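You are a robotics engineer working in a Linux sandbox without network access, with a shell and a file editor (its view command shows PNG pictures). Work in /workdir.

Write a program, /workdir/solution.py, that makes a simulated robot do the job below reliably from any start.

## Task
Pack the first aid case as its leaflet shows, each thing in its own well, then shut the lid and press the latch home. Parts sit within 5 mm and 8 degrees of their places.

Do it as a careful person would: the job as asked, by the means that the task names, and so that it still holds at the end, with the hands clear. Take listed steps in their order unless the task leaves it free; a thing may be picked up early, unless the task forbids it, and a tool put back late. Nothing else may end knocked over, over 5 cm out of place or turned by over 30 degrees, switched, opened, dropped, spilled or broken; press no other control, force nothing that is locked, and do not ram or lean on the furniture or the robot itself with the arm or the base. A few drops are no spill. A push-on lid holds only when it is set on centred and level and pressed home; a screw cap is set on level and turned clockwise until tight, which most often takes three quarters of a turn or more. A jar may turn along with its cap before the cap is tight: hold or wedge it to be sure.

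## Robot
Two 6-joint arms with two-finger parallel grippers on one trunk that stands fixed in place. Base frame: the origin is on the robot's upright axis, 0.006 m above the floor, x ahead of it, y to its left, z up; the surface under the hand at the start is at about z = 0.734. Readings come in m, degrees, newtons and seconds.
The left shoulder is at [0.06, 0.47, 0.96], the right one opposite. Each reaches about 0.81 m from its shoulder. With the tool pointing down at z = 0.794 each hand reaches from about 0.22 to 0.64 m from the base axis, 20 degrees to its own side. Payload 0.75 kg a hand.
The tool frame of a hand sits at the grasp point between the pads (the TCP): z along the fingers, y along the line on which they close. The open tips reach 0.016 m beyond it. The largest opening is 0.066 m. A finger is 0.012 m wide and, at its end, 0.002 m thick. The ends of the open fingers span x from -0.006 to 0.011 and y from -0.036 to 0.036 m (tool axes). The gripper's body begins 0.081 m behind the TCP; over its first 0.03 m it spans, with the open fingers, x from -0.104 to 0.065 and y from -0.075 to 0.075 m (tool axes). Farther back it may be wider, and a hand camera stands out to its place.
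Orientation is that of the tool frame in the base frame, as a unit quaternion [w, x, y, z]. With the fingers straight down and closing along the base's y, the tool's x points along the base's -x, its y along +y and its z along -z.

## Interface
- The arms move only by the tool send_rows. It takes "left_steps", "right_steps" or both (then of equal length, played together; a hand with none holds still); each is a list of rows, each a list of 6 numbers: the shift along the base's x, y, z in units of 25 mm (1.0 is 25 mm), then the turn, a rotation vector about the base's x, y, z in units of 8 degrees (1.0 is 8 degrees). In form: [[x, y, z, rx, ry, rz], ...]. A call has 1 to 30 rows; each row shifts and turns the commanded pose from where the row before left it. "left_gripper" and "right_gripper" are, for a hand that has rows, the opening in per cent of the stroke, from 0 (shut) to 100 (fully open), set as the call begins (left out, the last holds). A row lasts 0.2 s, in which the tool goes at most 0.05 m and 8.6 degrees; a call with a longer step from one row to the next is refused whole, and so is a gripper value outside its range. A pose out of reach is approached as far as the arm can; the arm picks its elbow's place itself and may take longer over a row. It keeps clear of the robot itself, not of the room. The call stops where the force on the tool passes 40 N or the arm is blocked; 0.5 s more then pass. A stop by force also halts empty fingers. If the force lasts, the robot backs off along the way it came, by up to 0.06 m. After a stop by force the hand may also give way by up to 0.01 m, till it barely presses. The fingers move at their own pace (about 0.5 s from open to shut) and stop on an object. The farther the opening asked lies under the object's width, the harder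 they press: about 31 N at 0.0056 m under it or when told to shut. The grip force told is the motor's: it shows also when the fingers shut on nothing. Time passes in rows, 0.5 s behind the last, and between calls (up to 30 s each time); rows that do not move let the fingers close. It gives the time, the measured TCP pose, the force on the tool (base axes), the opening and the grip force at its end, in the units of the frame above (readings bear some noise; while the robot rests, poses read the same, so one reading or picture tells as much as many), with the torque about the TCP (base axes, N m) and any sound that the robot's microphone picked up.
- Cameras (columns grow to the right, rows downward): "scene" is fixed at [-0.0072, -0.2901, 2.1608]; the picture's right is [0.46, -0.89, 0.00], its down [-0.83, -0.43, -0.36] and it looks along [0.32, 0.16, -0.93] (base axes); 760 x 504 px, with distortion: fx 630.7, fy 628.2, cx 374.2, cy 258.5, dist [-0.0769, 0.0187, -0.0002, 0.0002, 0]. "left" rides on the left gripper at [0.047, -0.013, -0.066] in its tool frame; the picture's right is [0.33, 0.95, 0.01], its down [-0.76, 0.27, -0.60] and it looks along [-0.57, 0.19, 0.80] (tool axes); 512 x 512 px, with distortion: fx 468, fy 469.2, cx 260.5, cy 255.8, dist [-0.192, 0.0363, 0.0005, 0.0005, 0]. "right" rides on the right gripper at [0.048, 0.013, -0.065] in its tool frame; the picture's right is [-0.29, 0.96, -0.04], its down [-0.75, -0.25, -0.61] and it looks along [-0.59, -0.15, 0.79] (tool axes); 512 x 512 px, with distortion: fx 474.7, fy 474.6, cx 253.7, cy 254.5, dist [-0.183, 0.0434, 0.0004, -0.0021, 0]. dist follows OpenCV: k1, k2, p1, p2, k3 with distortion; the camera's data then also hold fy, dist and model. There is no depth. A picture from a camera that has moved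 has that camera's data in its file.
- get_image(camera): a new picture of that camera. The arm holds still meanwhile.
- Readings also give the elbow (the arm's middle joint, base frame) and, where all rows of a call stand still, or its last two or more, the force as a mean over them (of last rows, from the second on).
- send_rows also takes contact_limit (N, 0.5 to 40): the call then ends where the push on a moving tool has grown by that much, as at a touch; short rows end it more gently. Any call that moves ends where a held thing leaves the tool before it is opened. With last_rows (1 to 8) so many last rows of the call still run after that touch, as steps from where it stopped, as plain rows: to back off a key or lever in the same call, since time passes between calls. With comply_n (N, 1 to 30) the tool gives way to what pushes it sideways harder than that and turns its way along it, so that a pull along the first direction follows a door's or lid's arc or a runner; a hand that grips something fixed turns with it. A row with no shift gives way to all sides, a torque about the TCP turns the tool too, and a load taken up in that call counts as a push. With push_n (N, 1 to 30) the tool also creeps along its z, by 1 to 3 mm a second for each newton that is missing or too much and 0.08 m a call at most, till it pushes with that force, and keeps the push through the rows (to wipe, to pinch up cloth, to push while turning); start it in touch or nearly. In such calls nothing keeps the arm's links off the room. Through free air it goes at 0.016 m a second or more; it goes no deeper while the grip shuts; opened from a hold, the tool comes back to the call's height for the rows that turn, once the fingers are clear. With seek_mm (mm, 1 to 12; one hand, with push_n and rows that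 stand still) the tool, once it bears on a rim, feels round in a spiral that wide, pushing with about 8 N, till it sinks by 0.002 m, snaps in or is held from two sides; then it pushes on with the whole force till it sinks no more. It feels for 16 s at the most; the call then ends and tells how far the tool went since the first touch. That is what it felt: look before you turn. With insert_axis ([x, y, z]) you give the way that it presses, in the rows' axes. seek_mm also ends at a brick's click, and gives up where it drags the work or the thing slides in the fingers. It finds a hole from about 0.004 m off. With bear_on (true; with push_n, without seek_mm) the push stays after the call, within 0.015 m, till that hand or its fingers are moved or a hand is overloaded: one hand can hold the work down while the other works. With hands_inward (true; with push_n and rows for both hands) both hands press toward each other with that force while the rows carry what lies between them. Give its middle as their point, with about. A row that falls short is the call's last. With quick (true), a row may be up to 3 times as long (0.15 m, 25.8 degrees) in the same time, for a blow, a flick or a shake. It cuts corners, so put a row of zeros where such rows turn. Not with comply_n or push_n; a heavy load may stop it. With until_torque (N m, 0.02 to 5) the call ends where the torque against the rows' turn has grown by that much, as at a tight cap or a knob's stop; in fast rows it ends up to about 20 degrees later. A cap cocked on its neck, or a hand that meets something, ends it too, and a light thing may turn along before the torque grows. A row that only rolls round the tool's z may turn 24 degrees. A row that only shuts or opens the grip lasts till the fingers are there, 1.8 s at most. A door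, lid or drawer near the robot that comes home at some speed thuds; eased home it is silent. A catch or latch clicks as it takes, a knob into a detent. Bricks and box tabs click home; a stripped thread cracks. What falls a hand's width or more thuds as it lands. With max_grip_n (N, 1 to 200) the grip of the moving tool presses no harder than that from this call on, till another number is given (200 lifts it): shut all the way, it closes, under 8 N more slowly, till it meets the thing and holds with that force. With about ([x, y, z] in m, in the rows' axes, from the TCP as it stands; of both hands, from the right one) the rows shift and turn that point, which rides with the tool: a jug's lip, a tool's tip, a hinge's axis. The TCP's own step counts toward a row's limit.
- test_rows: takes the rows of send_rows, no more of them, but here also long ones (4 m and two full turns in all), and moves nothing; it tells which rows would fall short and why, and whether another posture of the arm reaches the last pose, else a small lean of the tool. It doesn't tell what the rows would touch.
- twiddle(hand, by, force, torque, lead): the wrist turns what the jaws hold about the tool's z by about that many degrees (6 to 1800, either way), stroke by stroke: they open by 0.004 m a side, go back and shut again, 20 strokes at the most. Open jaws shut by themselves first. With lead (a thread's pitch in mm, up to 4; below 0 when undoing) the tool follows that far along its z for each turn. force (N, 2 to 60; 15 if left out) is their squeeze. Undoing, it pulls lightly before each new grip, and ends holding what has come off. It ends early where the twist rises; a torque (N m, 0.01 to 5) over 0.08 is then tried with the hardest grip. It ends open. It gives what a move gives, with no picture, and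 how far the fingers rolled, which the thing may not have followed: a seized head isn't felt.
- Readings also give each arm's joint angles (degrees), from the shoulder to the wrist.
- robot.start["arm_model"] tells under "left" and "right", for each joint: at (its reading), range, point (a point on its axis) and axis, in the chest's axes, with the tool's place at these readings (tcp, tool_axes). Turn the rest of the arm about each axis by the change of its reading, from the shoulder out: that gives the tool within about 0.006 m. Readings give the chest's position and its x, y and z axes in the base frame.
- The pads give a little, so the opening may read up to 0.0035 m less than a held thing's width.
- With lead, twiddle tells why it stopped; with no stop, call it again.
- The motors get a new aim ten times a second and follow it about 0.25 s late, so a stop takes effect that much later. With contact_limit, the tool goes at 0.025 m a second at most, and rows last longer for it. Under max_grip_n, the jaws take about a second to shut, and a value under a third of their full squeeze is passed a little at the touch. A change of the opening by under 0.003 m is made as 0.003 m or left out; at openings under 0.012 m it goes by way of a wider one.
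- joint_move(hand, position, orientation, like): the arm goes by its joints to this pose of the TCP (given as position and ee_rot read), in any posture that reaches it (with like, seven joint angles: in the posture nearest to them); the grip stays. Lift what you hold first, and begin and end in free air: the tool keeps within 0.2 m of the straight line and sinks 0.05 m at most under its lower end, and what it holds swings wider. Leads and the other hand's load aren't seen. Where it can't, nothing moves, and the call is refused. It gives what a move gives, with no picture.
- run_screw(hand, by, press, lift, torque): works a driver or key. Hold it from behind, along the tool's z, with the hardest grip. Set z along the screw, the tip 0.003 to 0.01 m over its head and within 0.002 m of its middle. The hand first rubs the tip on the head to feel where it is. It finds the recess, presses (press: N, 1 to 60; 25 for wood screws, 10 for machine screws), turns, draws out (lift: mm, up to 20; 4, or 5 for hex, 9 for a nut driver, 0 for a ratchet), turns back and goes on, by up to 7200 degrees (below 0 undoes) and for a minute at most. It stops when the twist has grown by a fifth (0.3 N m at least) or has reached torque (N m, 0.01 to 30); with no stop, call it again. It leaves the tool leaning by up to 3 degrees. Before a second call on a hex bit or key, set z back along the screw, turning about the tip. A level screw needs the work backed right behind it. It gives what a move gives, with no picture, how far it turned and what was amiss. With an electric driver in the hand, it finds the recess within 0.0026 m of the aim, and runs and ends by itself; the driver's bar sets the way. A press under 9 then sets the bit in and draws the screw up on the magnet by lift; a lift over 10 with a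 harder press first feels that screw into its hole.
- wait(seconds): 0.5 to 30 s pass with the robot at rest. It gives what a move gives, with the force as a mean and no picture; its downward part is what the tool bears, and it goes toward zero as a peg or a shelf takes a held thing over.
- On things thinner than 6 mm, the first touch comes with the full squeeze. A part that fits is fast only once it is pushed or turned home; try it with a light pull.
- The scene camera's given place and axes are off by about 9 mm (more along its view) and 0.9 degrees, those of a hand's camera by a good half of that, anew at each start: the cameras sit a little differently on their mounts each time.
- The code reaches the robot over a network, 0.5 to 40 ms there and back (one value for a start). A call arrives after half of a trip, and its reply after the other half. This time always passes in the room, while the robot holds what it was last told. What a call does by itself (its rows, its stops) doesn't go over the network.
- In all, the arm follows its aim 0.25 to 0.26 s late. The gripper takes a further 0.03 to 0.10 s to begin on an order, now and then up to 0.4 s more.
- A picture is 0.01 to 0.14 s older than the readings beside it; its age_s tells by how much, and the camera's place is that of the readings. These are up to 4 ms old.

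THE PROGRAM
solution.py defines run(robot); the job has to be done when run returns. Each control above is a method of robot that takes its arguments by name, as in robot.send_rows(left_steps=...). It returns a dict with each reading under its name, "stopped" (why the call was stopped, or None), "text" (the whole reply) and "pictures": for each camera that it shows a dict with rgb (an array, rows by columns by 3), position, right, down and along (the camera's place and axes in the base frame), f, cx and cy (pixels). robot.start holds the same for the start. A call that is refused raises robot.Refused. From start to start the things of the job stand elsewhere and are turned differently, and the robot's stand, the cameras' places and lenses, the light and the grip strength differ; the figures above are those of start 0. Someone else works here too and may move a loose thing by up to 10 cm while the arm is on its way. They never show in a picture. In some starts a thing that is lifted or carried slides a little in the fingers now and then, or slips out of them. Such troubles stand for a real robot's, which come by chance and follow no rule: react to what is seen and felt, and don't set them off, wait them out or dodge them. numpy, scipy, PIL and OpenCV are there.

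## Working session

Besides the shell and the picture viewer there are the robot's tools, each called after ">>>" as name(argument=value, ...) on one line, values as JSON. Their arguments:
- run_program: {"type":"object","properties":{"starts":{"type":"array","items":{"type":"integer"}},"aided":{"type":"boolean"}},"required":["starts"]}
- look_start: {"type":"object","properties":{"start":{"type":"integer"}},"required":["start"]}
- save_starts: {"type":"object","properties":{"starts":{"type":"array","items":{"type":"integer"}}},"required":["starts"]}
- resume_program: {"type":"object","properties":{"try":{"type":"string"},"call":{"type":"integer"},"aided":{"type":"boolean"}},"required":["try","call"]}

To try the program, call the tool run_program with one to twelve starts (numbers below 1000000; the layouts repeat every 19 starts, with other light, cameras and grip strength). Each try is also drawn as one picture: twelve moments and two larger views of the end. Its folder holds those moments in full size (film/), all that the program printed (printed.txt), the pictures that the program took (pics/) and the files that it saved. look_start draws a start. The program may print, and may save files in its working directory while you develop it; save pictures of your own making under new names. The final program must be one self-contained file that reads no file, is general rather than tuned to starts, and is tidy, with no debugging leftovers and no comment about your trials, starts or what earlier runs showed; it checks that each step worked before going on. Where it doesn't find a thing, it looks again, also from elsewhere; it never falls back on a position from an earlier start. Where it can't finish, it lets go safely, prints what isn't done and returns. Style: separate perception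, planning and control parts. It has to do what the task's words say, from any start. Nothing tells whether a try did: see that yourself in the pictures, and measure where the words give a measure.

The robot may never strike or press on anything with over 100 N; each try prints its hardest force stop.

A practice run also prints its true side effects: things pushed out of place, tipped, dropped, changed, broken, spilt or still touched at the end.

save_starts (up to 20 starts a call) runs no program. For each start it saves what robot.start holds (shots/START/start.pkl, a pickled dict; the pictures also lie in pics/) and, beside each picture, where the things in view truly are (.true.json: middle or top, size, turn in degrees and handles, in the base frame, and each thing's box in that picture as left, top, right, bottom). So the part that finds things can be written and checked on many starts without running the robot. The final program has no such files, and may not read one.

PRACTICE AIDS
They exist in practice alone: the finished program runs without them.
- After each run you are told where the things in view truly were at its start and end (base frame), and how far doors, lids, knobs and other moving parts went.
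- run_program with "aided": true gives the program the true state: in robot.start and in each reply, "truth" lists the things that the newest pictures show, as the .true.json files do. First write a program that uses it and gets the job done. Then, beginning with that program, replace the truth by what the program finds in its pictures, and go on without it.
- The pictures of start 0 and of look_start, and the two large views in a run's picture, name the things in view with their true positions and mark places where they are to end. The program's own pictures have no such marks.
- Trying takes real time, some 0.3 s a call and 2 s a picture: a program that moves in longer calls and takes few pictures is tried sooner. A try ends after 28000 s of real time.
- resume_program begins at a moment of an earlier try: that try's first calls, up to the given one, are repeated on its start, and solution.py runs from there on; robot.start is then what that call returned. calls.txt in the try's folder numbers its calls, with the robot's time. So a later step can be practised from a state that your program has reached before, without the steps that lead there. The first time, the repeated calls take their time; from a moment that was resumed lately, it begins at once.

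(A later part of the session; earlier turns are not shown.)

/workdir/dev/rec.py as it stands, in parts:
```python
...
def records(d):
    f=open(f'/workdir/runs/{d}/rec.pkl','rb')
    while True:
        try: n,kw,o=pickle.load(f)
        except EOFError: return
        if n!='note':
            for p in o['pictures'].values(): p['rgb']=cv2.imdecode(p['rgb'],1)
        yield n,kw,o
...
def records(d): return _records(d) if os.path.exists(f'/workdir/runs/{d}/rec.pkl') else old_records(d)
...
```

```bash
cd /workdir && cat src/60_control.py; cat dev/harness.py; cat dev/latch0.py; cat dev/stubs.sh
```

```text
# ==================================================================================================
# Control
# ==================================================================================================

FRICTION = np.array([0.15, 0.48, 0.3, 0.14, 0.17, 0.18]) * DEG  # how far an unloaded joint trails
DRAG = np.array([0, 0.066, 0.015, 0.03, 0.06, 0]) * DEG  # how much farther for each N m of weight
SAG = np.array([0.33, 0.145, 0.08, 0.56, 0.27, 0]) * DEG  # how far it yields for each N m


class Setback(Exception):
    """A step did not go as planned; the job takes stock and tries again."""

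    def __init__(self, reason, gravity=1):
        super().__init__(reason)
        self.gravity = gravity


def lost(thing):
    thing.astray = True
    return Setback(f"the {thing.kind.name} is not where it should be")


class Arm:
    """Moves one arm along joint paths, leading it by what its weight and friction will take."""

    def __init__(self, robot, world, hand, arms):
        self.robot, self.world, self.hand, self.arms = robot, world, hand, arms
        self.reply = robot.start
        self.gripped = None  # the width at which the jaws shut
        self.restart(np.zeros(6), 0.3)

    def _command(self, q, lead, torques):
        weight = weight_torques(self.hand, q)
        return tool_pose(self.hand, q + SAG * (torques - weight) + (FRICTION + DRAG * np.abs(weight)) * lead)

    def restart(self, lead, unborne=0.0):
        """Reckon anew, from where the arm stands, which pose the robot is aiming at."""
        q, self.lead, self.learning = self.world.stances[self.hand].q, lead, 1.0
        self.command = self._command(q, lead, unborne * weight_torques(self.hand, q))

    def _send(self, poses, **options):
        poses = np.concatenate([[self.command], poses])
        moves = np.diff(poses[:, :3, 3], axis=0) / 0.025
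        turns = to_step(poses[1:] @ inverse(poses[:-1]))[:, 3:] / (8 * DEG)
        rows = np.c_[moves, turns].tolist()
        for first in range(0, len(rows), 30):
            self.reply = self.robot.send_rows(**{f"{self.hand}_steps": rows[first:first + 30]}, **options)
            for hand in HANDS:
                self.world.move(hand, read_joints(self.reply, hand), self.reply[f"{hand}_width"])
            if self.reply["stopped"]:
                for arm in self.arms.values():
                    arm.restart(np.zeros(6), 0.3)
                raise Setback(self.reply["stopped"])
            if "out of reach" in self.reply["text"]:
                raise self._halt("a pose is out of reach")
        self.command = poses[-1]

    def _halt(self, reason):
        self.restart(self.lead)
        return Setback(reason)

    def follow(self, legs, pace=0.04, learning=0.2, push=0 * Z, **options):
        """Go along legs (arrays of true joint angles), easing in and out of each.

        With `learning`, that share of the miss at the end is made up for in all later moves.
        """
        rows, here = [], self.world.stances[self.hand].q
        state = self.world.state
        for leg in legs:
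            way = np.vstack([here, leg - self.world.zero(self.hand) - state[DRIFT[self.hand]]])
            sense = np.clip((way[1:] - here) / (0.2 * DEG) + self.world.stances[self.hand].sense, -1, 1)
            way[1:] += sense * state[PLAY[self.hand]]
            rows += self._rows(way, pace, push_torques(self.hand, way[-1], push))
            here = way[-1]
        self._send(self._limit([self.command] + rows), **options)
        miss = read_tool(self.reply, self.hand)[:3, 3] - tool_pose(self.hand, here)[:3, 3]
        if not learning:
            return
        if np.linalg.norm(miss) > 0.04:
            raise self._halt("the arm has not followed")
        if np.linalg.norm(miss) > 0.008 and self.learning < 0.4:
            self.learning = 0.6
        else:
            error = to_step(inverse(tool_pose(self.hand, here)) @ read_tool(self.reply, self.hand)) * [0, 0, 0, 1, 1, 1]
            gain, self.learning = max(learning, self.learning), self.learning / (1 + self.learning)
            self.command = shift(*gain * miss) @ self.command @ to_pose(gain * error)

    def _rows(self, way, pace, torques):
        tools = tool_pose(self.hand, way)
        turning = np.linalg.norm(to_step(inverse(tools[:-1]) @ tools[1:])[:, 3:], axis=1)
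        marks = np.r_[0, np.cumsum(np.maximum(travel(way[1:], way[:-1]) / pace, turning / (7 * DEG)) + 1e-6)]
        count = int(marks[-1]) + 3
        speed = np.minimum(np.minimum(np.arange(1, count + 1) / 2, np.arange(count, 0, -1) / 3), 1)
        at = np.r_[0, np.cumsum(speed)] / speed.sum() * marks[-1]
        q = np.stack([np.interp(at, marks, column) for column in way.T], 1)
        leads = []
        for change in np.diff(q, axis=0):
            self.lead = np.clip(0.5 * self.lead + change * count / (0.08 * DEG), -1, 1)
            leads.append(self.lead)
        return list(self._command(q, np.array(leads[:1] + leads), torques))

    @staticmethod
    def _limit(poses):
        """The poses after the first, with more put in wherever a row would be too long."""
        result = []
        for a, b in zip(poses, poses[1:]):
            step = to_step(inverse(a) @ b)
            count = 1 + int(max(np.linalg.norm(step[:3]) / 0.049, np.linalg.norm(step[3:]) / (8.4 * DEG)))
            result += list(a @ to_pose(np.arange(1, count + 1)[:, None] / count * step))
        return result

    def bear(self, way, force, give):
        """Press ever harder one way: up to that force, till something clicks or till it gives too far.

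        The hand rocks a little on its fingertips, so that the elbow's friction doesn't add to the force read.
        """
        hand, tips = self.hand, self.world.tool(self.hand) @ shift(*TIP)
        outward = unit(link_frames(hand, self.world.joints(hand))[4, :3, 3] - SHOULDER[hand])
        step = np.r_[0.15 * MM * way @ tips[:3, :3], 0.2 * DEG * (outward @ way) * np.cross(Z, outward @ tips[:3, :3])]
        for push in np.arange(force, 3, -3)[::-1]:
            gone = (self.world.tool(hand) @ shift(*TIP) - tips)[:3, 3] @ way
            if self.heard("click") or gone > give or np.linalg.norm(self.reply[f"{hand}_force"]) > 35:
                break
            self.follow([solve_joints(hand, tips @ to_pose(push * step) @ shift(*-TIP))[None]], learning=0.0, push=push * way)

    def heard(self, sound):
        return sound in self.reply["text"]

    def grip(self, opening, squeeze=None):
        options = {f"{self.hand}_gripper": float(np.clip(100 * opening / STROKE, 0, 100))}
        if squeeze:
            options["max_grip_n"] = squeeze
        self.gripped = STROKE if squeeze else None
        self._send([self.command], **options)
        self.gripped = self.world.stances[self.hand].opening if squeeze else None
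        return self.world.stances[self.hand].opening

    def holds(self):
        return self.gripped is not None and self.world.stances[self.hand].opening > max(self.gripped - 10 * MM, MM)

    def presses(self):
        return self.reply[f"{self.hand}_gripper_force"] > 0.7



import io,traceback
from collections import Counter
class Pk(pickle.Pickler):
    def persistent_id(s,o):
        if isinstance(o,Kind): return ('k',o.name)
        if isinstance(o,Seat): return ('s',SEATS.index(o))
        if isinstance(o,type) and globals().get(o.__name__) is o: return ('c',o.__name__)
        if isinstance(o,Recorder): return ('r',0)
        if isinstance(o,type) and o.__name__=='Refused': return ('c','Setback')
class Up(pickle.Unpickler):
    def persistent_load(s,p): return {'k':{**KINDS,'latch':LATCH},'s':SEATS,'c':globals(),'r':[getattr(s,'robot',None)]}[p[0]][p[1]]
def dumps(o): f=io.BytesIO(); Pk(f).dump(o); return f.getvalue()
def loads(b,robot=None): u=Up(io.BytesIO(b)); u.robot=robot; return u.load()
def snap(w):
    L=w.lenses; w.lenses=None; b=dumps(w); w.lenses=L; return b
class G: flags=[]; moves=999; log=None; r=None; job=None; pic=0
def log(*a):
    if G.log: print(f'[{G.r.n}]',*a,file=G.log,flush=True)
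def mm(v): return ' '.join(f'{x*1e3:.1f}' for x in v)
def dg(v): return ' '.join(f'{x/DEG:.1f}' for x in v)
def st6(T): s=to_step(T); return f'({mm(s[:3])} | {dg(s[3:])})'
def short(k): return {'small':k.name[6:10],'first':'case','lift ':'tray','plast':'reel','red b':'pot'}.get(k.name[:5],k.name[:5].strip())
def hook(cls,name):
    def deco(f):
        old=getattr(cls,name); setattr(cls,name,lambda s,*a,**k:f(old,s,*a,**k))
    return deco
def install():
    @hook(Eyes,'take')
    def _(old,s,hand):
        v=old(s,hand); G.r.note('view',dict(n=G.r.n,world=snap(s.world),gain=v.picture.gain.copy(),tag=sys._getframe(2).f_code.co_name)); log('PIC',hand[0],*[f.name for f in traceback.extract_stack()[:-2] if ('70_' in f.filename or '80_' in f.filename) and f.name!='look_at'][-2:]); return v
    @hook(Eyes,'examine')
    def _(old,s,v,t,*a):
        m=old(s,v,t,*a)
        if m and sys._getframe(2).f_code.co_name not in('_try','suppose','mark') and sys._getframe(3).f_code.co_name!='suppose' and (t.holder or t.kind is CASE or m.score<.3 or m.surprise>4 or t is getattr(G,'thing',0)): log(f'   {short(t.kind)} sc {m.score:.2f} col {m.colour:.2f} sh {m.share:.2f} n {m.count} sur {m.surprise:.1f}')
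        return m
    @hook(Eyes,'suppose')
    def _(old,s,V,t,p,sp):
        r=old(s,V,t,p,sp); sys._getframe(2).f_code.co_name=='best_fit' or log(f'   suppose {len(V)} {r[0]:.2f}',mm((r[1]-p)[:3,3]),dg([twist(t.kind,r[1],p)])); return r
    @hook(Eyes,'best_fit')
    def _(old,s,V,t,p,sp):
        r=old(s,V,t,p,sp); log(f'   best_fit {len(V)} {r[0]:.2f}',mm((r[1]-p)[:3,3]),dg([twist(t.kind,r[1],p)])); return r
    @hook(Arm,'follow')
    def _(old,s,legs,*a,**k):
        q0=s.world.stances[s.hand].q; T0=s.world.tool(s.hand)
        try: old(s,legs,*a,**k)
        finally:
            T=tool_pose(s.hand,legs[-1][-1]); W=s.world.tool(s.hand); who=sys._getframe(3).f_code.co_name
            if sys._getframe(2).f_code.co_name=='bear': who='bear'+'CLICK'*s.heard('click')
            if who not in('look_at','park'): log(' move',s.hand[0],who,'by',mm(T[:3,3]-T0[:3,3]),'miss',mm(W[:3,3]-T[:3,3]),'|',dg(to_step(W@inverse(T))[3:]),'F',np.round(s.reply[s.hand+'_force']),'w',s.reply[s.hand+'_width'],s.reply['stopped'] or '',s.reply.get('sound') or '')
            G.r.note('follow',dict(h=s.hand,who=who,q0=q0,goal=legs[-1][-1],got=s.world.joints(s.hand),lead=s.lead))
    @hook(Arm,'grip')
    def _(old,s,o,*a,**k):
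        r=old(s,o,*a,**k); log(f' grip {s.hand[0]} {o*1e3:.1f} -> {r*1e3:.1f}',s.reply[s.hand+'_gripper_force'],s.reply.get('sound') or ''); return r
    @hook(Packer,'inspect_load')
    def _(old,s,h,*a):
        t=s.world.load(h); b=s.world.in_hand(t); r=old(s,h,*a); log(' load shift',st6(shift(*-PAD)@s.world.in_hand(t)@inverse(b)@shift(*PAD))); return r
    @hook(Packer,'witness')
    def _(old,s,h,seat,*a):
        w=s.world; t=w.load(h); f=lambda:inverse(w.holder_pose(seat))@w.pose(t); b=f(); r=old(s,h,seat,*a); log(' witness shift',mm(f()[:3,3]-b[:3,3]),'|',dg(to_step(f()@inverse(b))[3:])); return r
    @hook(Packer,'let_go')
    def _(old,s,m,seat):
        w=s.world
        if seat: H=inverse(w.holder_pose(seat)); log(' release at',mm((H@w.pose(m.thing)-H@w.seat_pose(seat))[:3,3]),dg([twist(m.thing.kind,w.pose(m.thing),w.seat_pose(seat))]),'tilt',dg([np.arccos(-w.tool(m.hand)[2,2])]))
        return old(s,m,seat)
    def carry(old,s,m0,*a):
        import copy; m=copy.copy(m0); m.thing=a[0] if a else m.thing
        G.moves-=1
        if G.moves<0: raise StopIteration
        w=s.world; checkpoint(); G.thing=m.thing; txt=f'{short(m.thing.kind)} {m.hand[0]} {"seat" if isinstance(m.goal,Seat) else "spot"} c{m.cost:.0f}'; log('MOVE',txt,'grip',st6(m.grip),'cpu',round(time.process_time())); n=G.r.n
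        try: old(s,m0,*a)
        finally:
            if isinstance(m.goal,Seat) and m.thing in w.things: H=inverse(w.holder_pose(m.goal)); txt+=' ['+mm((H@w.pose(m.thing)-H@w.seat_pose(m.goal))[:3,3])+' / '+dg([twist(m.thing.kind,w.pose(m.thing),w.seat_pose(m.goal))])+']'
            if isinstance(m.goal,Seat) and G.r.truth: t=true_offsets(G.r.truth,[m.goal],start_no())[0]; txt+=' TRUE '+t; G.flags+=[t]*('!' in t)
            log('DONE',txt,repr(sys.exc_info()[1] or ''))
    hook(Packer,'carry_out')(carry); hook(Packer,'centre')(carry)
def checkpoint():
    os.makedirs('ck',exist_ok=True); import zlib; open(f'ck/{G.r.n}.pkl','wb').write(zlib.compress(dumps(G.job),1))
def load_job(d,n,robot=None):
    import zlib; return loads(zlib.decompress(open(f'/workdir/runs/{d}/ck/{n}.pkl','rb').read()),robot)
def begin(robot,resume=None):
    G.r=Recorder(robot); G.log=open('log.txt','w'); install()
    if resume: G.job=load_job(*resume,G.r); G.r.n=resume[1]; refresh(G.job)
    else: G.job=Job(G.r)
    return G.job
Eyes.random=np.random.default_rng(0); World.ghosts=[]; World.squeezed=set()
def views_of(d,want=None):
    """(call number, world before the view was used, view, reply)"""
    for n,kw,o in records(d):
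        if n=='get_image': last=o; h=kw['camera']
        elif n=='note' and kw=='view' and (want is None or o['n'] in want):
            w=loads(o['world']); p=Picture(last['pictures'][h]); p.hide_fingers(w.mount(h),w.stances[h].opening); p.gain=o['gain']; v=View(h,p,w.stances,classify(p)); v.tag=o['tag']; yield o['n'],w,v,last
            if want is not None and o['n']>=max(want): return
def survey_report(w,s):
    """errors of found things against the truth, after removing the best rigid plane motion"""
    T=[(KINDS[t['name']],item_pose(t,s)) for t in truths(s) if t['name'] in KINDS]; P=[]
    for t in w.things:
        c=[p for k,p in T if k is t.kind]
        if c: P.append((t,w.pose(t),min(c,key=lambda p:np.linalg.norm((p-w.pose(t))[:2,3]))))
    if not P: return 'nothing'
    d=np.array([(a-b)[:3,3] for t,a,b in P]); m=np.median(d,0)
    out=f'n {len(w.things)} scale {w.scale-SC[s%19]:+.3f} med {mm(m)} '
    for (t,a,b),e in zip(P,d-m):
        if np.linalg.norm(e)>.005 or twist(t.kind,a,b)>3*DEG: out+=f'{short(t.kind)} {np.linalg.norm(e)*1e3:.0f}/{twist(t.kind,a,b)/DEG:.0f} '
    return out+' missing '+','.join(short(k) for k in w.missing())
def start_no(): return int(os.getcwd().split('start')[-1])
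def refresh(job):
    """give an old checkpoint the parts that the code has gained since"""
    w=job.world; w.ghosts=getattr(w,'ghosts',[])
    if not hasattr(job,'closer'):
        C=ClosingPlanner(w,job.hands.motion); job.survey.finder=Finder(w,job.survey.eyes); job.case_planner=CasePlanner(w,job.planner,C)
        job.closer=Closer(w,job.hands,job.survey.eyes,job.survey.finder,C); job.arranged=any(t.seat for t in w.things); job.closed=False
    if not hasattr(job.packer,'widths'):
        job.packer.widths=dict.fromkeys(HANDS,.03)
        for h,a in job.hands.arms.items():
            q=job.world.stances[h].q; old=tool_pose(h,q-np.array([0,.18,.04,.6,.3,0])*DEG*weight_torques(h,q)+np.array([.16,1.08,.3,.14,.18,.17])*DEG*a.lead); new=a._command(q,a.lead); a.command=a.command@inverse(old)@new; a.learning=1.
    job.arrangements=getattr(job,'arrangements',2*(not getattr(job,'arranged',0)))
    for a in job.hands.arms.values(): a.gripped=getattr(a,'gripped',None); a.arms=job.hands.arms
    job.moves_made=getattr(job,'moves_made',0); job.centred=getattr(job,'centred',False)
def cached_case_moves(job,key):
    f=f'/workdir/tmp/casemoves_{key}.pkl'; w=job.world
    if not os.path.exists(f): ms=job.case_planner.moves(); open(f,'wb').write(dumps([(w.things.index(m.thing),m) for m in ms]))
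    ms=loads(open(f,'rb').read())
    for i,m in ms: m.thing=w.things[i]
    return [m for i,m in ms]

def dev_run(robot,resume=None,patience=8,moves=999):
    if isinstance(resume,list): resume=[r for r in resume if r[0].endswith('start%d'%start_no())][0]
    job=begin(robot,resume); out=[]; G.moves=moves
    try:
        while patience>0:
            try: job.work(); out.append('DONE'); break
            except Setback as e:
                patience-=e.gravity; where=[f.name for f in traceback.extract_tb(e.__traceback__) if 'src' in f.filename][2:]
                log('SETBACK',e,where); checkpoint(); out.append(f'{G.r.n}:{str(e)[:50]}@{where[-2:]}')
    except Exception as e: out.append(repr(e)[:100]); log(traceback.format_exc())
    checkpoint(); log('END'); print(' | '.join(out+G.flags),G.r.n,round(time.process_time()))

def true_offsets(truth,seats,s):
    """true offset of the things from their seats, in the holder's axes"""
    out=[]; sc=SC[s%19]
    for seat in seats:
        hs=[t for t in truth if t['name']==seat.holder.name]; ts=[t for t in truth if t['name']==seat.kind.name]
        if not hs or not ts: out.append(short(seat.kind)+'?'); continue
        h=hs[0]; H=shift(h['centre'][0],h['centre'][1],h['foot_top_z'][0])@turn(2,h['yaw']*DEG)
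        if seat.holder is CASE: H=H@shift(0,-3*MM*sc,2.5*MM*sc)
        mid=(scaled(seat.pose,sc)@np.r_[seat.kind.shape.middle*sc,1])[:3]
        t=min(ts,key=lambda t:np.linalg.norm(carry(inverse(H),np.array([t['centre']]))[0]-mid)); e=carry(inverse(H),np.array([t['centre']]))[0]-mid
        if 'corners' in t:
            c=np.array(t['corners']); a=unit(max([c[1]-c[0]+c[2]-c[3],c[2]-c[1]+c[3]-c[0]],key=np.linalg.norm)); ang=np.arccos(min(1,abs(a@(H@seat.pose)[:3,2])))/DEG*(seat.kind is SHORT_BANDAGE)
        else:
            ang=t.get('tilt',0); ang=min(ang,180-ang)
            if not seat.kind.round: ang=np.hypot(ang,(t['yaw']-h['yaw']+90)%180-90)
        out.append(f'{short(seat.kind)} {e[0]*1e3:.1f},{e[1]*1e3:.1f},{e[2]*1e3:.1f}/{ang:.1f}'+'!'*bool(np.linalg.norm(e)>4.5*MM or ang>6.5))
    return out
exec(open('/workdir/dev/lib.py').read())
def run(robot):
    robot.start['pictures']={h:robot.get_image(camera=h)['pictures'][h] for h in HANDS}
    job=begin(robot); G.r.n=CALL+2; w=job.world; w.lid=0.0; w.unknown=0.11
    for h in HANDS: job.hands.rise(h,0.42)
    w.state[HEIGHT]=CASE_AT[2]-0.046*SC[start_no()%19]
    case=w.add(CASE,shift(*CASE_AT[:2],w.table+0.0025)@turn(2,CASE_AT[3]*DEG),doubt(20,20,.3,.1,.1,4))
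    views=[]
    for h in HANDS: views+=job.survey.calibrate(h)
    w.unknown=0.0; w.desk=shift(0.57,-0.12)
    checkpoint(); print('ck',G.r.n)
    job.closer.inspect(); log('covers',dg([w.lid,w.latch])); job.closer.press_latch(*job.closer.planner.latching()); job.closer.inspect(); log('covers',dg([w.lid,w.latch])); checkpoint(); print(G.r.n)
#!/bin/bash
# stubs.sh DIR:CALL ...
L=""; for a in "$@"; do L="$L('${a%:*}',${a#*:}),"; done
cat > /workdir/solution.py <<E
exec(open('/workdir/dev/lib.py').read())
def run(robot): dev_run(robot,[$L],${PAT:-12},${MOVES:-999})
E
```

```bash
cd /workdir && grep -n "LATCH\|def latch_pose\|def lid_pose\|^LID\|^CASE" -A2 src/20_things.py | head -80; sed -n 560,640p runs/077_start7618/calls.txt | cut -c1-260; cat runs/077_start7618/printed.txt | tail -30
```

```text
196:HINGE, LATCH_PIVOT = shift(0, 83.6 * MM, 95.5 * MM), shift(0, -169.3 * MM, 10.8 * MM)
197:LID = Shape().box((-133, 133), (-165, -2.5), (-2.5, 41), WHITE).block((-56, 56), (-92, -35), (41, 56)).finish()
198:LATCH_FACE = np.array([0, -5.8, -27]) * MM  # where the latch is pressed
199:CASE_BULK = Shape().box((-133, 133), (-88, 88), (-2, RIM), WHITE).finish()
200:CASE, LATCH, TRAY, POT, REEL = case(), latch(), tray(), pot(), reel()
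201-WHITE_CARTON = carton("white dressing carton", (45.4, 108.5, 35.5), WHITE, [(0.24, 0.42, 0.78), (0.38, -0.1, 0.26)], -1)
202-PURPLE_CARTON = carton("purple lozenge carton", (29.6, 51.3, 49.3), PURPLE, [(0.56, 0.39, 0.64), (0.8, -0.02, 0.22)], 1)
--
270:def lid_pose(angle):
271-    return HINGE @ turn(0, -np.asarray(angle))
272-
--
274:def latch_pose(lid, angle):
275:    return lid_pose(lid) @ LATCH_PIVOT @ turn(0, -np.asarray(angle))
276-
277-
--
280:    lid = wrap(heading(LATCH_PIVOT[1:3, 3]) - heading((pose - HINGE)[1:3, 3]))
281-    return lid, wrap(-heading(pose[1:3, 1]) - lid)
282-
560 1530.7 s send_rows
561 1537.2 s send_rows
562 1538.5 s send_rows
563 1540.9 s send_rows
564 1547.7 s send_rows
565 1548.9 s send_rows
566 1549.0 s get_image
567 1556.0 s send_rows
568 1562.5 s send_rows
569 1568.1 s send_rows
570 1568.1 s get_image
571 1570.1 s send_rows
572 1571.8 s send_rows
573 1573.2 s send_rows
574 1574.5 s send_rows
575 1575.8 s send_rows
576 1577.2 s send_rows
577 1578.5 s send_rows
578 1581.5 s send_rows
579 1588.0 s send_rows
580 1589.0 s send_rows
581 1589.0 s get_image
582 1591.3 s send_rows
583 1594.1 s send_rows
584 1595.4 s send_rows
585 1596.7 s send_rows
586 1598.1 s send_rows
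587 1599.4 s send_rows
588 1600.7 s send_rows
589 1602.1 s send_rows
590 1603.4 s send_rows
591 1604.8 s send_rows
592 1606.1 s send_rows
593 1607.4 s send_rows
594 1609.2 s send_rows
595 1611.3 s send_rows
596 1612.9 s send_rows
597 1614.5 s send_rows
598 1621.2 s send_rows
599 1622.7 s send_rows
600 1623.9 s send_rows
601 1629.1 s send_rows
602 1629.1 s get_image
603 1636.5 s send_rows
604 1643.3 s send_rows
605 1644.5 s send_rows
606 1644.5 s get_image
607 1646.5 s send_rows
608 1648.3 s send_rows
609 1649.7 s send_rows
610 1651.0 s send_rows
611 1652.3 s send_rows
612 1653.7 s send_rows
613 1655.0 s send_rows
614 1656.3 s send_rows
615 1657.1 s send_rows
616 1664.1 s send_rows
617 1665.6 s send_rows
618 1665.7 s get_image
619 1667.8 s send_rows
620 1669.5 s send_rows
621 1670.8 s send_rows
622 1672.2 s send_rows
623 1673.5 s send_rows
624 1674.8 s send_rows
625 1676.2 s send_rows
626 1677.5 s send_rows
627 1678.8 s send_rows
628 1680.2 s send_rows
629 1681.5 s send_rows
630 1682.8 s send_rows
631 1684.6 s send_rows
632 1686.3 s send_rows
633 1687.9 s send_rows
634 1689.4 s send_rows
635 1696.7 s send_rows
636 1699.2 s send_rows
637 1700.3 s send_rows
638 1707.1 s send_rows
639 1708.1 s send_rows
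640 1708.1 s get_image
Setback: the case won't shut.
Setback: the case won't shut.
Setback: the case won't shut.
Not done: pressing the latch home.
```

```bash
cd /workdir && cat dev/lib.py; cat > tmp/t1.py <<'E'
exec(open('/workdir/dev/lib.py').read())
k=568
for n,kw,o in records('080_start7618'):
    if n=='note': continue
    k+=1
    if k>=620 and k<=638: print(k,n,o.get('sound'), [l for l in o['text'].split('\n') if 'click' in l or 'sound' in l or 'hear' in l], o['left_force'],o['right_force'])
E
python3 tmp/t1.py; cat runs/080_start7618/printed.txt; ls runs | tail -40
```

```text
import sys,os,pickle,time,json,glob,functools
os.environ['OMP_NUM_THREADS']=os.environ['OPENBLAS_NUM_THREADS']='1'
for _f in sorted(glob.glob('/workdir/src/*.py')): exec(compile(open(_f).read(),_f,'exec'))
np.set_printoptions(suppress=True,linewidth=200,precision=3)
SC=[1.0339,1.0125,0.9924,0.969,0.973,0.9887,0.9441,0.9869,0.939,0.9576,1.0191,0.9761,0.9829,0.9842,0.9451,0.9663,0.9483,0.971,0.9623]
exec(open('/workdir/dev/data.py').read())
exec(open('/workdir/dev/rec.py').read())
exec(compile(open('/workdir/dev/harness.py').read(),'harness','exec'))
620 send_rows None [] [-0.9, 4.0, 13.3] [0.8, 0.6, -8.7]
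621 send_rows None [] [-7.9, 12.3, 13.6] [1.4, 0.3, -8.6]
622 send_rows None [] [-8.6, 12.0, 14.0] [0.4, 0.9, -6.9]
623 send_rows None [] [-9.0, 10.9, 13.8] [-2.3, -13.1, 0.5]
624 send_rows None [] [-8.7, 10.9, 15.2] [-2.3, -15.8, 1.5]
ck 607
651
061_start3812
061_start3815
061_start3816
062_start3805
063_start3804
064_start3810
064_start3817
064_start5705
064_start5711
064_start5713
064_start5714
064_start5718
065_start5700
065_start5701
065_start5702
065_start5703
065_start5706
065_start5707
065_start5718
066_start5718
067_start5703
068_start5707
069_start5701
070_start5718
071_start5718
072_start5718
073_start5718
074_start5718
075_start5703
076_start5707
077_start7600
077_start7601
077_start7604
077_start7608
077_start7609
077_start7612
077_start7618
078_start7618
079_start7618
080_start7618Traceback (most recent call last):
  File "/workdir/tmp/t1.py", line 6, in <module>
    if k>=620 and k<=638: print(k,n,o.get('sound'), [l for l in o['text'].split('\n') if 'click' in l or 'sound' in l or 'hear' in l], o['left_force'],o['right_force'])
                                                                                                                                       ~^^^^^^^^^^^^^^
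KeyError: 'left_force'
```

View /workdir/runs/080_start7618/film.png

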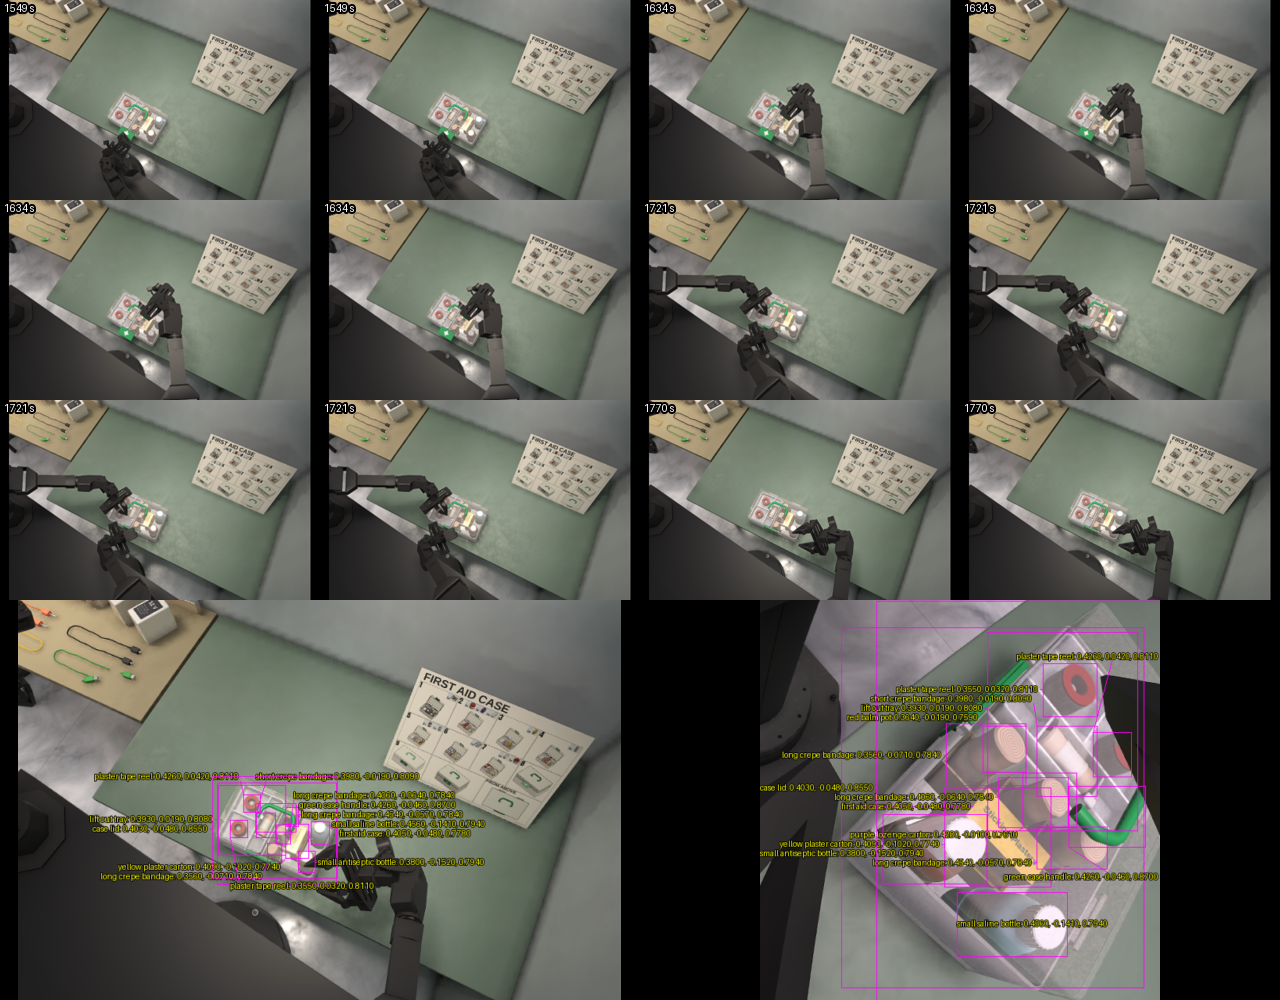

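```bash
cd /workdir && cat > tmp/t1.py <<'E'
exec(open('/workdir/dev/lib.py').read())
k=567
for n,kw,o in records('080_start7618'):
    if n=='note': continue
    k+=1
    if k>=620 and k<=638 and n=='send_rows': print(k,n,o.get('sound'), [l for l in o['text'].split('\n') if 'click' in l or 'sound' in l or 'hear' in l], o['left_force'],o['right_force'], o['left_position'],o['right_position'])
    if k==634: print(o['text'])
E
python3 tmp/t1.py; grep -h CLICK runs/0[67]*/log.txt | tail -30; grep -l CLICK runs/0[67]*/log.txt
```

```text
620 send_rows None [] [-7.9, 12.3, 13.6] [1.4, 0.3, -8.6] [0.3535, -0.0136, 0.8732] [0.2952, -0.4195, 1.1874]
621 send_rows None [] [-8.6, 12.0, 14.0] [0.4, 0.9, -6.9] [0.3535, -0.0137, 0.8732] [0.2943, -0.4208, 1.1888]
622 send_rows None [] [-9.0, 10.9, 13.8] [-2.3, -13.1, 0.5] [0.3535, -0.0138, 0.8731] [0.2546, -0.0944, 0.9267]
623 send_rows None [] [-8.7, 10.9, 15.2] [-2.3, -15.8, 1.5] [0.3535, -0.0138, 0.8731] [0.2691, -0.0556, 0.8936]
625 send_rows None [] [-7.6, 10.7, 15.5] [-2.0, -3.0, 4.2] [0.3535, -0.0138, 0.8731] [0.2769, -0.051, 0.8635]
626 send_rows None [] [-8.6, 10.6, 13.7] [-4.7, -13.0, 4.2] [0.3535, -0.0139, 0.8731] [0.2934, -0.0527, 0.8257]
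627 send_rows None [] [-7.8, 9.6, 13.0] [-3.8, 13.8, -5.7] [0.3536, -0.0139, 0.873] [0.2948, -0.0531, 0.8255]
628 send_rows None [] [-7.4, 10.0, 15.4] [-4.6, 13.5, -4.2] [0.3536, -0.0139, 0.873] [0.2951, -0.0528, 0.8255]
629 send_rows None [] [-7.3, 10.4, 14.2] [-8.3, 16.8, -4.9] [0.3537, -0.0139, 0.873] [0.2953, -0.0529, 0.8255]
630 send_rows None [] [-7.1, 10.0, 14.2] [-10.4, 15.5, -4.9] [0.3538, -0.0139, 0.873] [0.2956, -0.0534, 0.8255]
631 send_rows None [] [-6.3, 9.4, 14.1] [-12.3, 16.3, -3.2] [0.3539, -0.0139, 0.873] [0.2958, -0.0536, 0.825]
632 send_rows None [] [-6.0, 8.7, 14.3] [-15.1, 9.6, -1.9] [0.3539, -0.0139, 0.873] [0.2959, -0.0536, 0.825]
633 send_rows None [] [-5.2, 7.1, 14.0] [-18.2, 15.8, -3.5] [0.3543, -0.0139, 0.8729] [0.2963, -0.0537, 0.8247]
634 send_rows None [] [-0.1, 5.2, 12.5] [-11.2, 2.3, -0.4] [0.3609, -0.0114, 0.8733] [0.3116, -0.06, 0.8258]
clock: 1721.0
left_position: [0.3609, -0.0114, 0.8733]
left_ee_rot: [-0.193, -0.573, 0.78, -0.162]
left_force: [-0.1, 5.2, 12.5]
left_ft_torque: [0.06, 0.32, -0.06]
left_width: 0.0
left_gripper_force: 5.8
left_joint angles: [50.0, 36.9, 0.0, 75.9, 29.6, 52.7, 107.5]
left_elbow: [0.2058, 0.295, 1.1639]
right_position: [0.3116, -0.06, 0.8258]
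right_ee_rot: [0.345, 0.303, 0.887, 0.056]
right_force: [-11.2, 2.3, -0.4]
right_ft_torque: [0.03, 0.32, -0.18]
right_width: 0.0
right_gripper_force: 9.2
right_joint angles: [74.1, 34.9, 0.0, 95.6, -50.9, 57.0, 143.6]
right_elbow: [0.1201, -0.258, 1.1721]
right joints allow a turn about the tool's z of: [30.0, -320.0]
chest position: [-0.0002, -0.0001, 0.9598]
chest axes: [[1.0, 0.0, 0.0003], [0.0, 1.0, 0.0001], [-0.0003, -0.0001, 1.0]]
635 send_rows None ['heard: click'] [-1.4, 6.6, 13.3] [-1.8, -13.9, 3.0] [0.3608, -0.0115, 0.8733] [0.2855, -0.0535, 0.8251]
636 send_rows None [] [-1.0, 7.4, 14.2] [3.9, 15.2, -6.7] [0.3608, -0.0115, 0.8733] [0.2764, -0.0537, 0.8411]
637 send_rows None [] [0.8, -1.6, -6.4] [3.6, 15.1, -7.0] [0.3546, -0.0144, 0.8882] [0.2764, -0.0537, 0.8411]
638 send_rows None [] [-0.8, 1.0, -6.4] [4.6, 14.1, -6.9] [0.3553, -0.0143, 0.9086] [0.2764, -0.0537, 0.8411]
[581]  move r bearCLICK by 0.4 -0.8 0.3 miss -0.0 0.8 -0.1 | -0.1 0.4 0.1 F [-20.   7.  -4.] w 0.0  
[910]  move l bearCLICK by 0.1 -0.2 0.5 miss 1.9 0.4 -1.7 | -0.2 -0.2 0.3 F [-15. -20.  -5.] w 0.0  
[609]  move l bearCLICK by -0.7 -0.8 -1.2 miss 0.1 -1.1 1.2 | -0.3 0.2 0.1 F [-0.  9.  2.] w 0.0  
[694]  move l bearCLICK by -0.0 -1.8 2.4 miss -1.4 -0.9 -1.7 | 0.1 0.1 -0.1 F [-0. 18. -7.] w 0.0  
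[601]  move l bearCLICK by -0.7 -1.7 1.4 miss 3.2 2.4 1.2 | 0.2 0.1 0.4 F [-11. -17.  -5.] w 0.0  
[785]  move r bearCLICK by -0.2 1.0 1.4 miss -1.7 1.0 -1.3 | -0.1 -0.3 0.2 F [  7. -21.  -6.] w 0.0  
[639]  move r bearCLICK by -0.4 0.4 -1.5 miss 1.3 -1.3 1.5 | 0.1 -0.2 -0.5 F [-10.  -6.   4.] w 0.0  
[634]  move r bearCLICK by -0.9 1.3 -0.2 miss -1.4 1.1 -0.2 | 0.1 -0.2 0.4 F [ 4. -8. -3.] w 0.0  
[640]  move l bearCLICK by 0.2 -0.3 -0.8 miss 1.7 0.9 0.2 | 0.2 -0.3 0.4 F [-15.   9.   4.] w 0.0  
[791]  move r bearCLICK by -0.1 0.2 -0.2 miss 1.0 0.3 0.6 | 0.3 0.0 0.1 F [-16.   2.   4.] w 0.0  
[665]  move l bearCLICK by 0.4 0.7 -2.3 miss 2.1 0.1 1.3 | -0.5 0.2 0.3 F [-18.   7.   3.] w 0.0  
[692]  move r bearCLICK by 1.0 -0.5 0.3 miss -1.5 1.4 -0.2 | 0.1 -0.0 0.3 F [  7. -11.  -9.] w 0.0  
[827]  move l bearCLICK by 0.6 0.5 -1.0 miss -0.6 -3.1 1.7 | -0.2 -0.5 -0.2 F [-0. 12.  0.] w 0.0  
[647]  move l bearCLICK by -0.8 -0.7 -0.7 miss 2.0 0.5 0.1 | -0.2 0.0 0.2 F [-16. -11.  -4.] w 0.0  
[620]  move l bearCLICK by -0.7 -1.1 1.4 miss -0.3 -1.1 -0.4 | 0.4 0.0 -0.2 F [ 5. 14. -3.] w 0.0  
[702]  move l bearCLICK by -0.1 -0.8 1.5 miss 2.5 2.0 -2.7 | 0.1 0.2 0.5 F [ -8. -15.  -6.] w 0.0  
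[580]  move l bearCLICK by -1.6 -0.7 0.0 miss -0.0 -1.4 0.3 | 0.0 0.0 -0.2 F [ 9.  5. -8.] w 0.0  
[647]  move r bearCLICK by -0.7 0.5 -0.3 miss 3.5 -3.6 -0.5 | 0.0 -0.1 -0.3 F [-15.   2.   4.] w 0.0  
runs/060_start3811/log.txt
runs/060_start3812/log.txt
runs/060_start3813/log.txt
runs/060_start3814/log.txt
runs/060_start3818/log.txt
runs/061_start3804/log.txt
runs/061_start3805/log.txt
runs/061_start3808/log.txt
runs/061_start3809/log.txt
runs/061_start3812/log.txt
runs/061_start3815/log.txt
runs/061_start3816/log.txt
runs/065_start5700/log.txt
runs/065_start5701/log.txt
runs/065_start5703/log.txt
runs/065_start5706/log.txt
runs/065_start5707/log.txt
runs/065_start5718/log.txt
```

```bash
cd /workdir && grep -n "heard\|\.bear(\|latching(\|clicked\|presses" src/*.py; cat src/90_run.py
```

```text
src/00_geometry.py:1:"""Packs the first aid case as its leaflet shows, shuts the lid and presses the latch home.
src/57_closing.py:94:    def latching(self):
src/57_closing.py:116:            return sum(stroke.cost for stroke in [*strokes, *self.latching()]) / 2
src/60_control.py:122:            if self.heard("click") or gone > give or np.linalg.norm(self.reply[f"{hand}_force"]) > 35:
src/60_control.py:126:    def heard(self, sound):
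src/60_control.py:141:    def presses(self):
src/70_job.py:381:        if not arm.holds() or not (seen or arm.presses()):
src/80_close.py:2:    """Shuts the lid and presses the latch home."""
src/80_close.py:6:        self.presses, self.clicked = 0, False
src/80_close.py:59:            holder.bear(-Z, min(18 + 3 * self.presses, 25), 0.012)
src/80_close.py:61:            world.latch, self.presses = 0.0, self.presses + 1
src/80_close.py:64:                pusher.bear(inward, 33, 0.012)
src/80_close.py:66:                self.clicked |= pusher.heard("click")
src/80_close.py:82:            elif (self.clicked and world.latch < 15 * DEG) or (seen and self.presses > 1 and world.lid + world.latch < 2.5 * DEG):
src/80_close.py:85:                act, strokes = self.press_latch, self.planner.latching()
PATIENCE, MOST_MOVES = 25, 70  # how many setbacks the job puts up with, and how many moves of things


class Job:
    def __init__(self, robot):
        self.world = world = World(robot.start)
        eyes, motion = Eyes(robot, world), MotionPlanner(world)
        finder, closing = Finder(world, eyes), ClosingPlanner(world, motion)
        self.planner = PackingPlanner(world, motion)
        self.case_planner = CasePlanner(world, self.planner, closing)
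        self.hands = Hands(robot, world, motion, eyes)
        self.survey = Survey(world, self.hands, eyes, finder)
        self.packer = Packer(world, self.hands, eyes, self.planner)
        self.closer = Closer(world, self.hands, eyes, finder, closing)
        self.arrangements = 2  # how often the case may still be slid before the packing begins
        self.moves_made, self.centred, self.closed = 0, False, False
        self.troubles = (Setback, robot.Refused, ArithmeticError, LookupError, ValueError)

    def carry_out(self, moves):
        for move in moves:
            if self.moves_made == MOST_MOVES:
                raise Setback("the work gets no further", PATIENCE)
            self.moves_made += 1
            self.packer.carry_out(move)

    def make_room(self, urgent):
        moves = self.case_planner.moves(urgent)
        if not moves:
            for thing in self.world.loose():  # perhaps it doesn't lie as believed
                thing.astray = any(seat in urgent and seat.kind is thing.kind for seat in SEATS)
            raise Setback("no hand can get at the next piece of work", 4)
        self.carry_out(moves)

    def work(self):
        """Put right what a setback has left, and do the rest of the job."""
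        for hand in HANDS:
            self.packer.free(hand)
        self.survey.take_stock()
        while self.arrangements:
            moves = self.case_planner.moves()
            self.carry_out(moves)
            self.arrangements = (self.arrangements - 1) * bool(moves)
        while not all(self.world.filled(seat) for seat in SEATS):
            if move := self.planner.packing_move() or self.planner.freeing_move():
                self.carry_out([move])
            else:
                self.make_room(self.planner.pairs())
        if not self.centred:
            self.centred = True
            for thing in self.world.contents(self.world.first(CASE)):
                if move := self.planner.centring_move(thing):
                    self.packer.centre(move, thing)
        while not self.closed:
            self.closed = self.closer.close()
            if not self.closed:
                self.make_room([LID])
        for hand in HANDS:
            self.hands.park(hand)

    def give_up(self):
        """Put down what the hands hold, clear them and tell what is left."""
        for attempt, hand in itertools.product(range(4), HANDS):
            with suppress(*self.troubles):
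                if attempt > 1 and self.world.load(hand):
                    self.packer.abandon(hand)
                self.packer.free(hand)
                self.hands.park(hand)
        left = [f"packing the {seat.kind.name}" for seat in SEATS if not self.world.filled(seat)]
        left += ["shutting the lid"] * bool(self.world.lid > 4 * DEG) + ["pressing the latch home"] * (not self.closed)
        print(f"Not done: {', '.join(left) or 'parking the hands'}.")


def run(robot):
    job, patience = Job(robot), PATIENCE
    while patience > 0:
        try:
            job.work()
            print("The case is packed, shut and latched.")
            return
        except job.troubles as trouble:
            patience -= trouble.gravity if isinstance(trouble, Setback) else 4
            print(f"Setback: {trouble}.")
    job.give_up()
```

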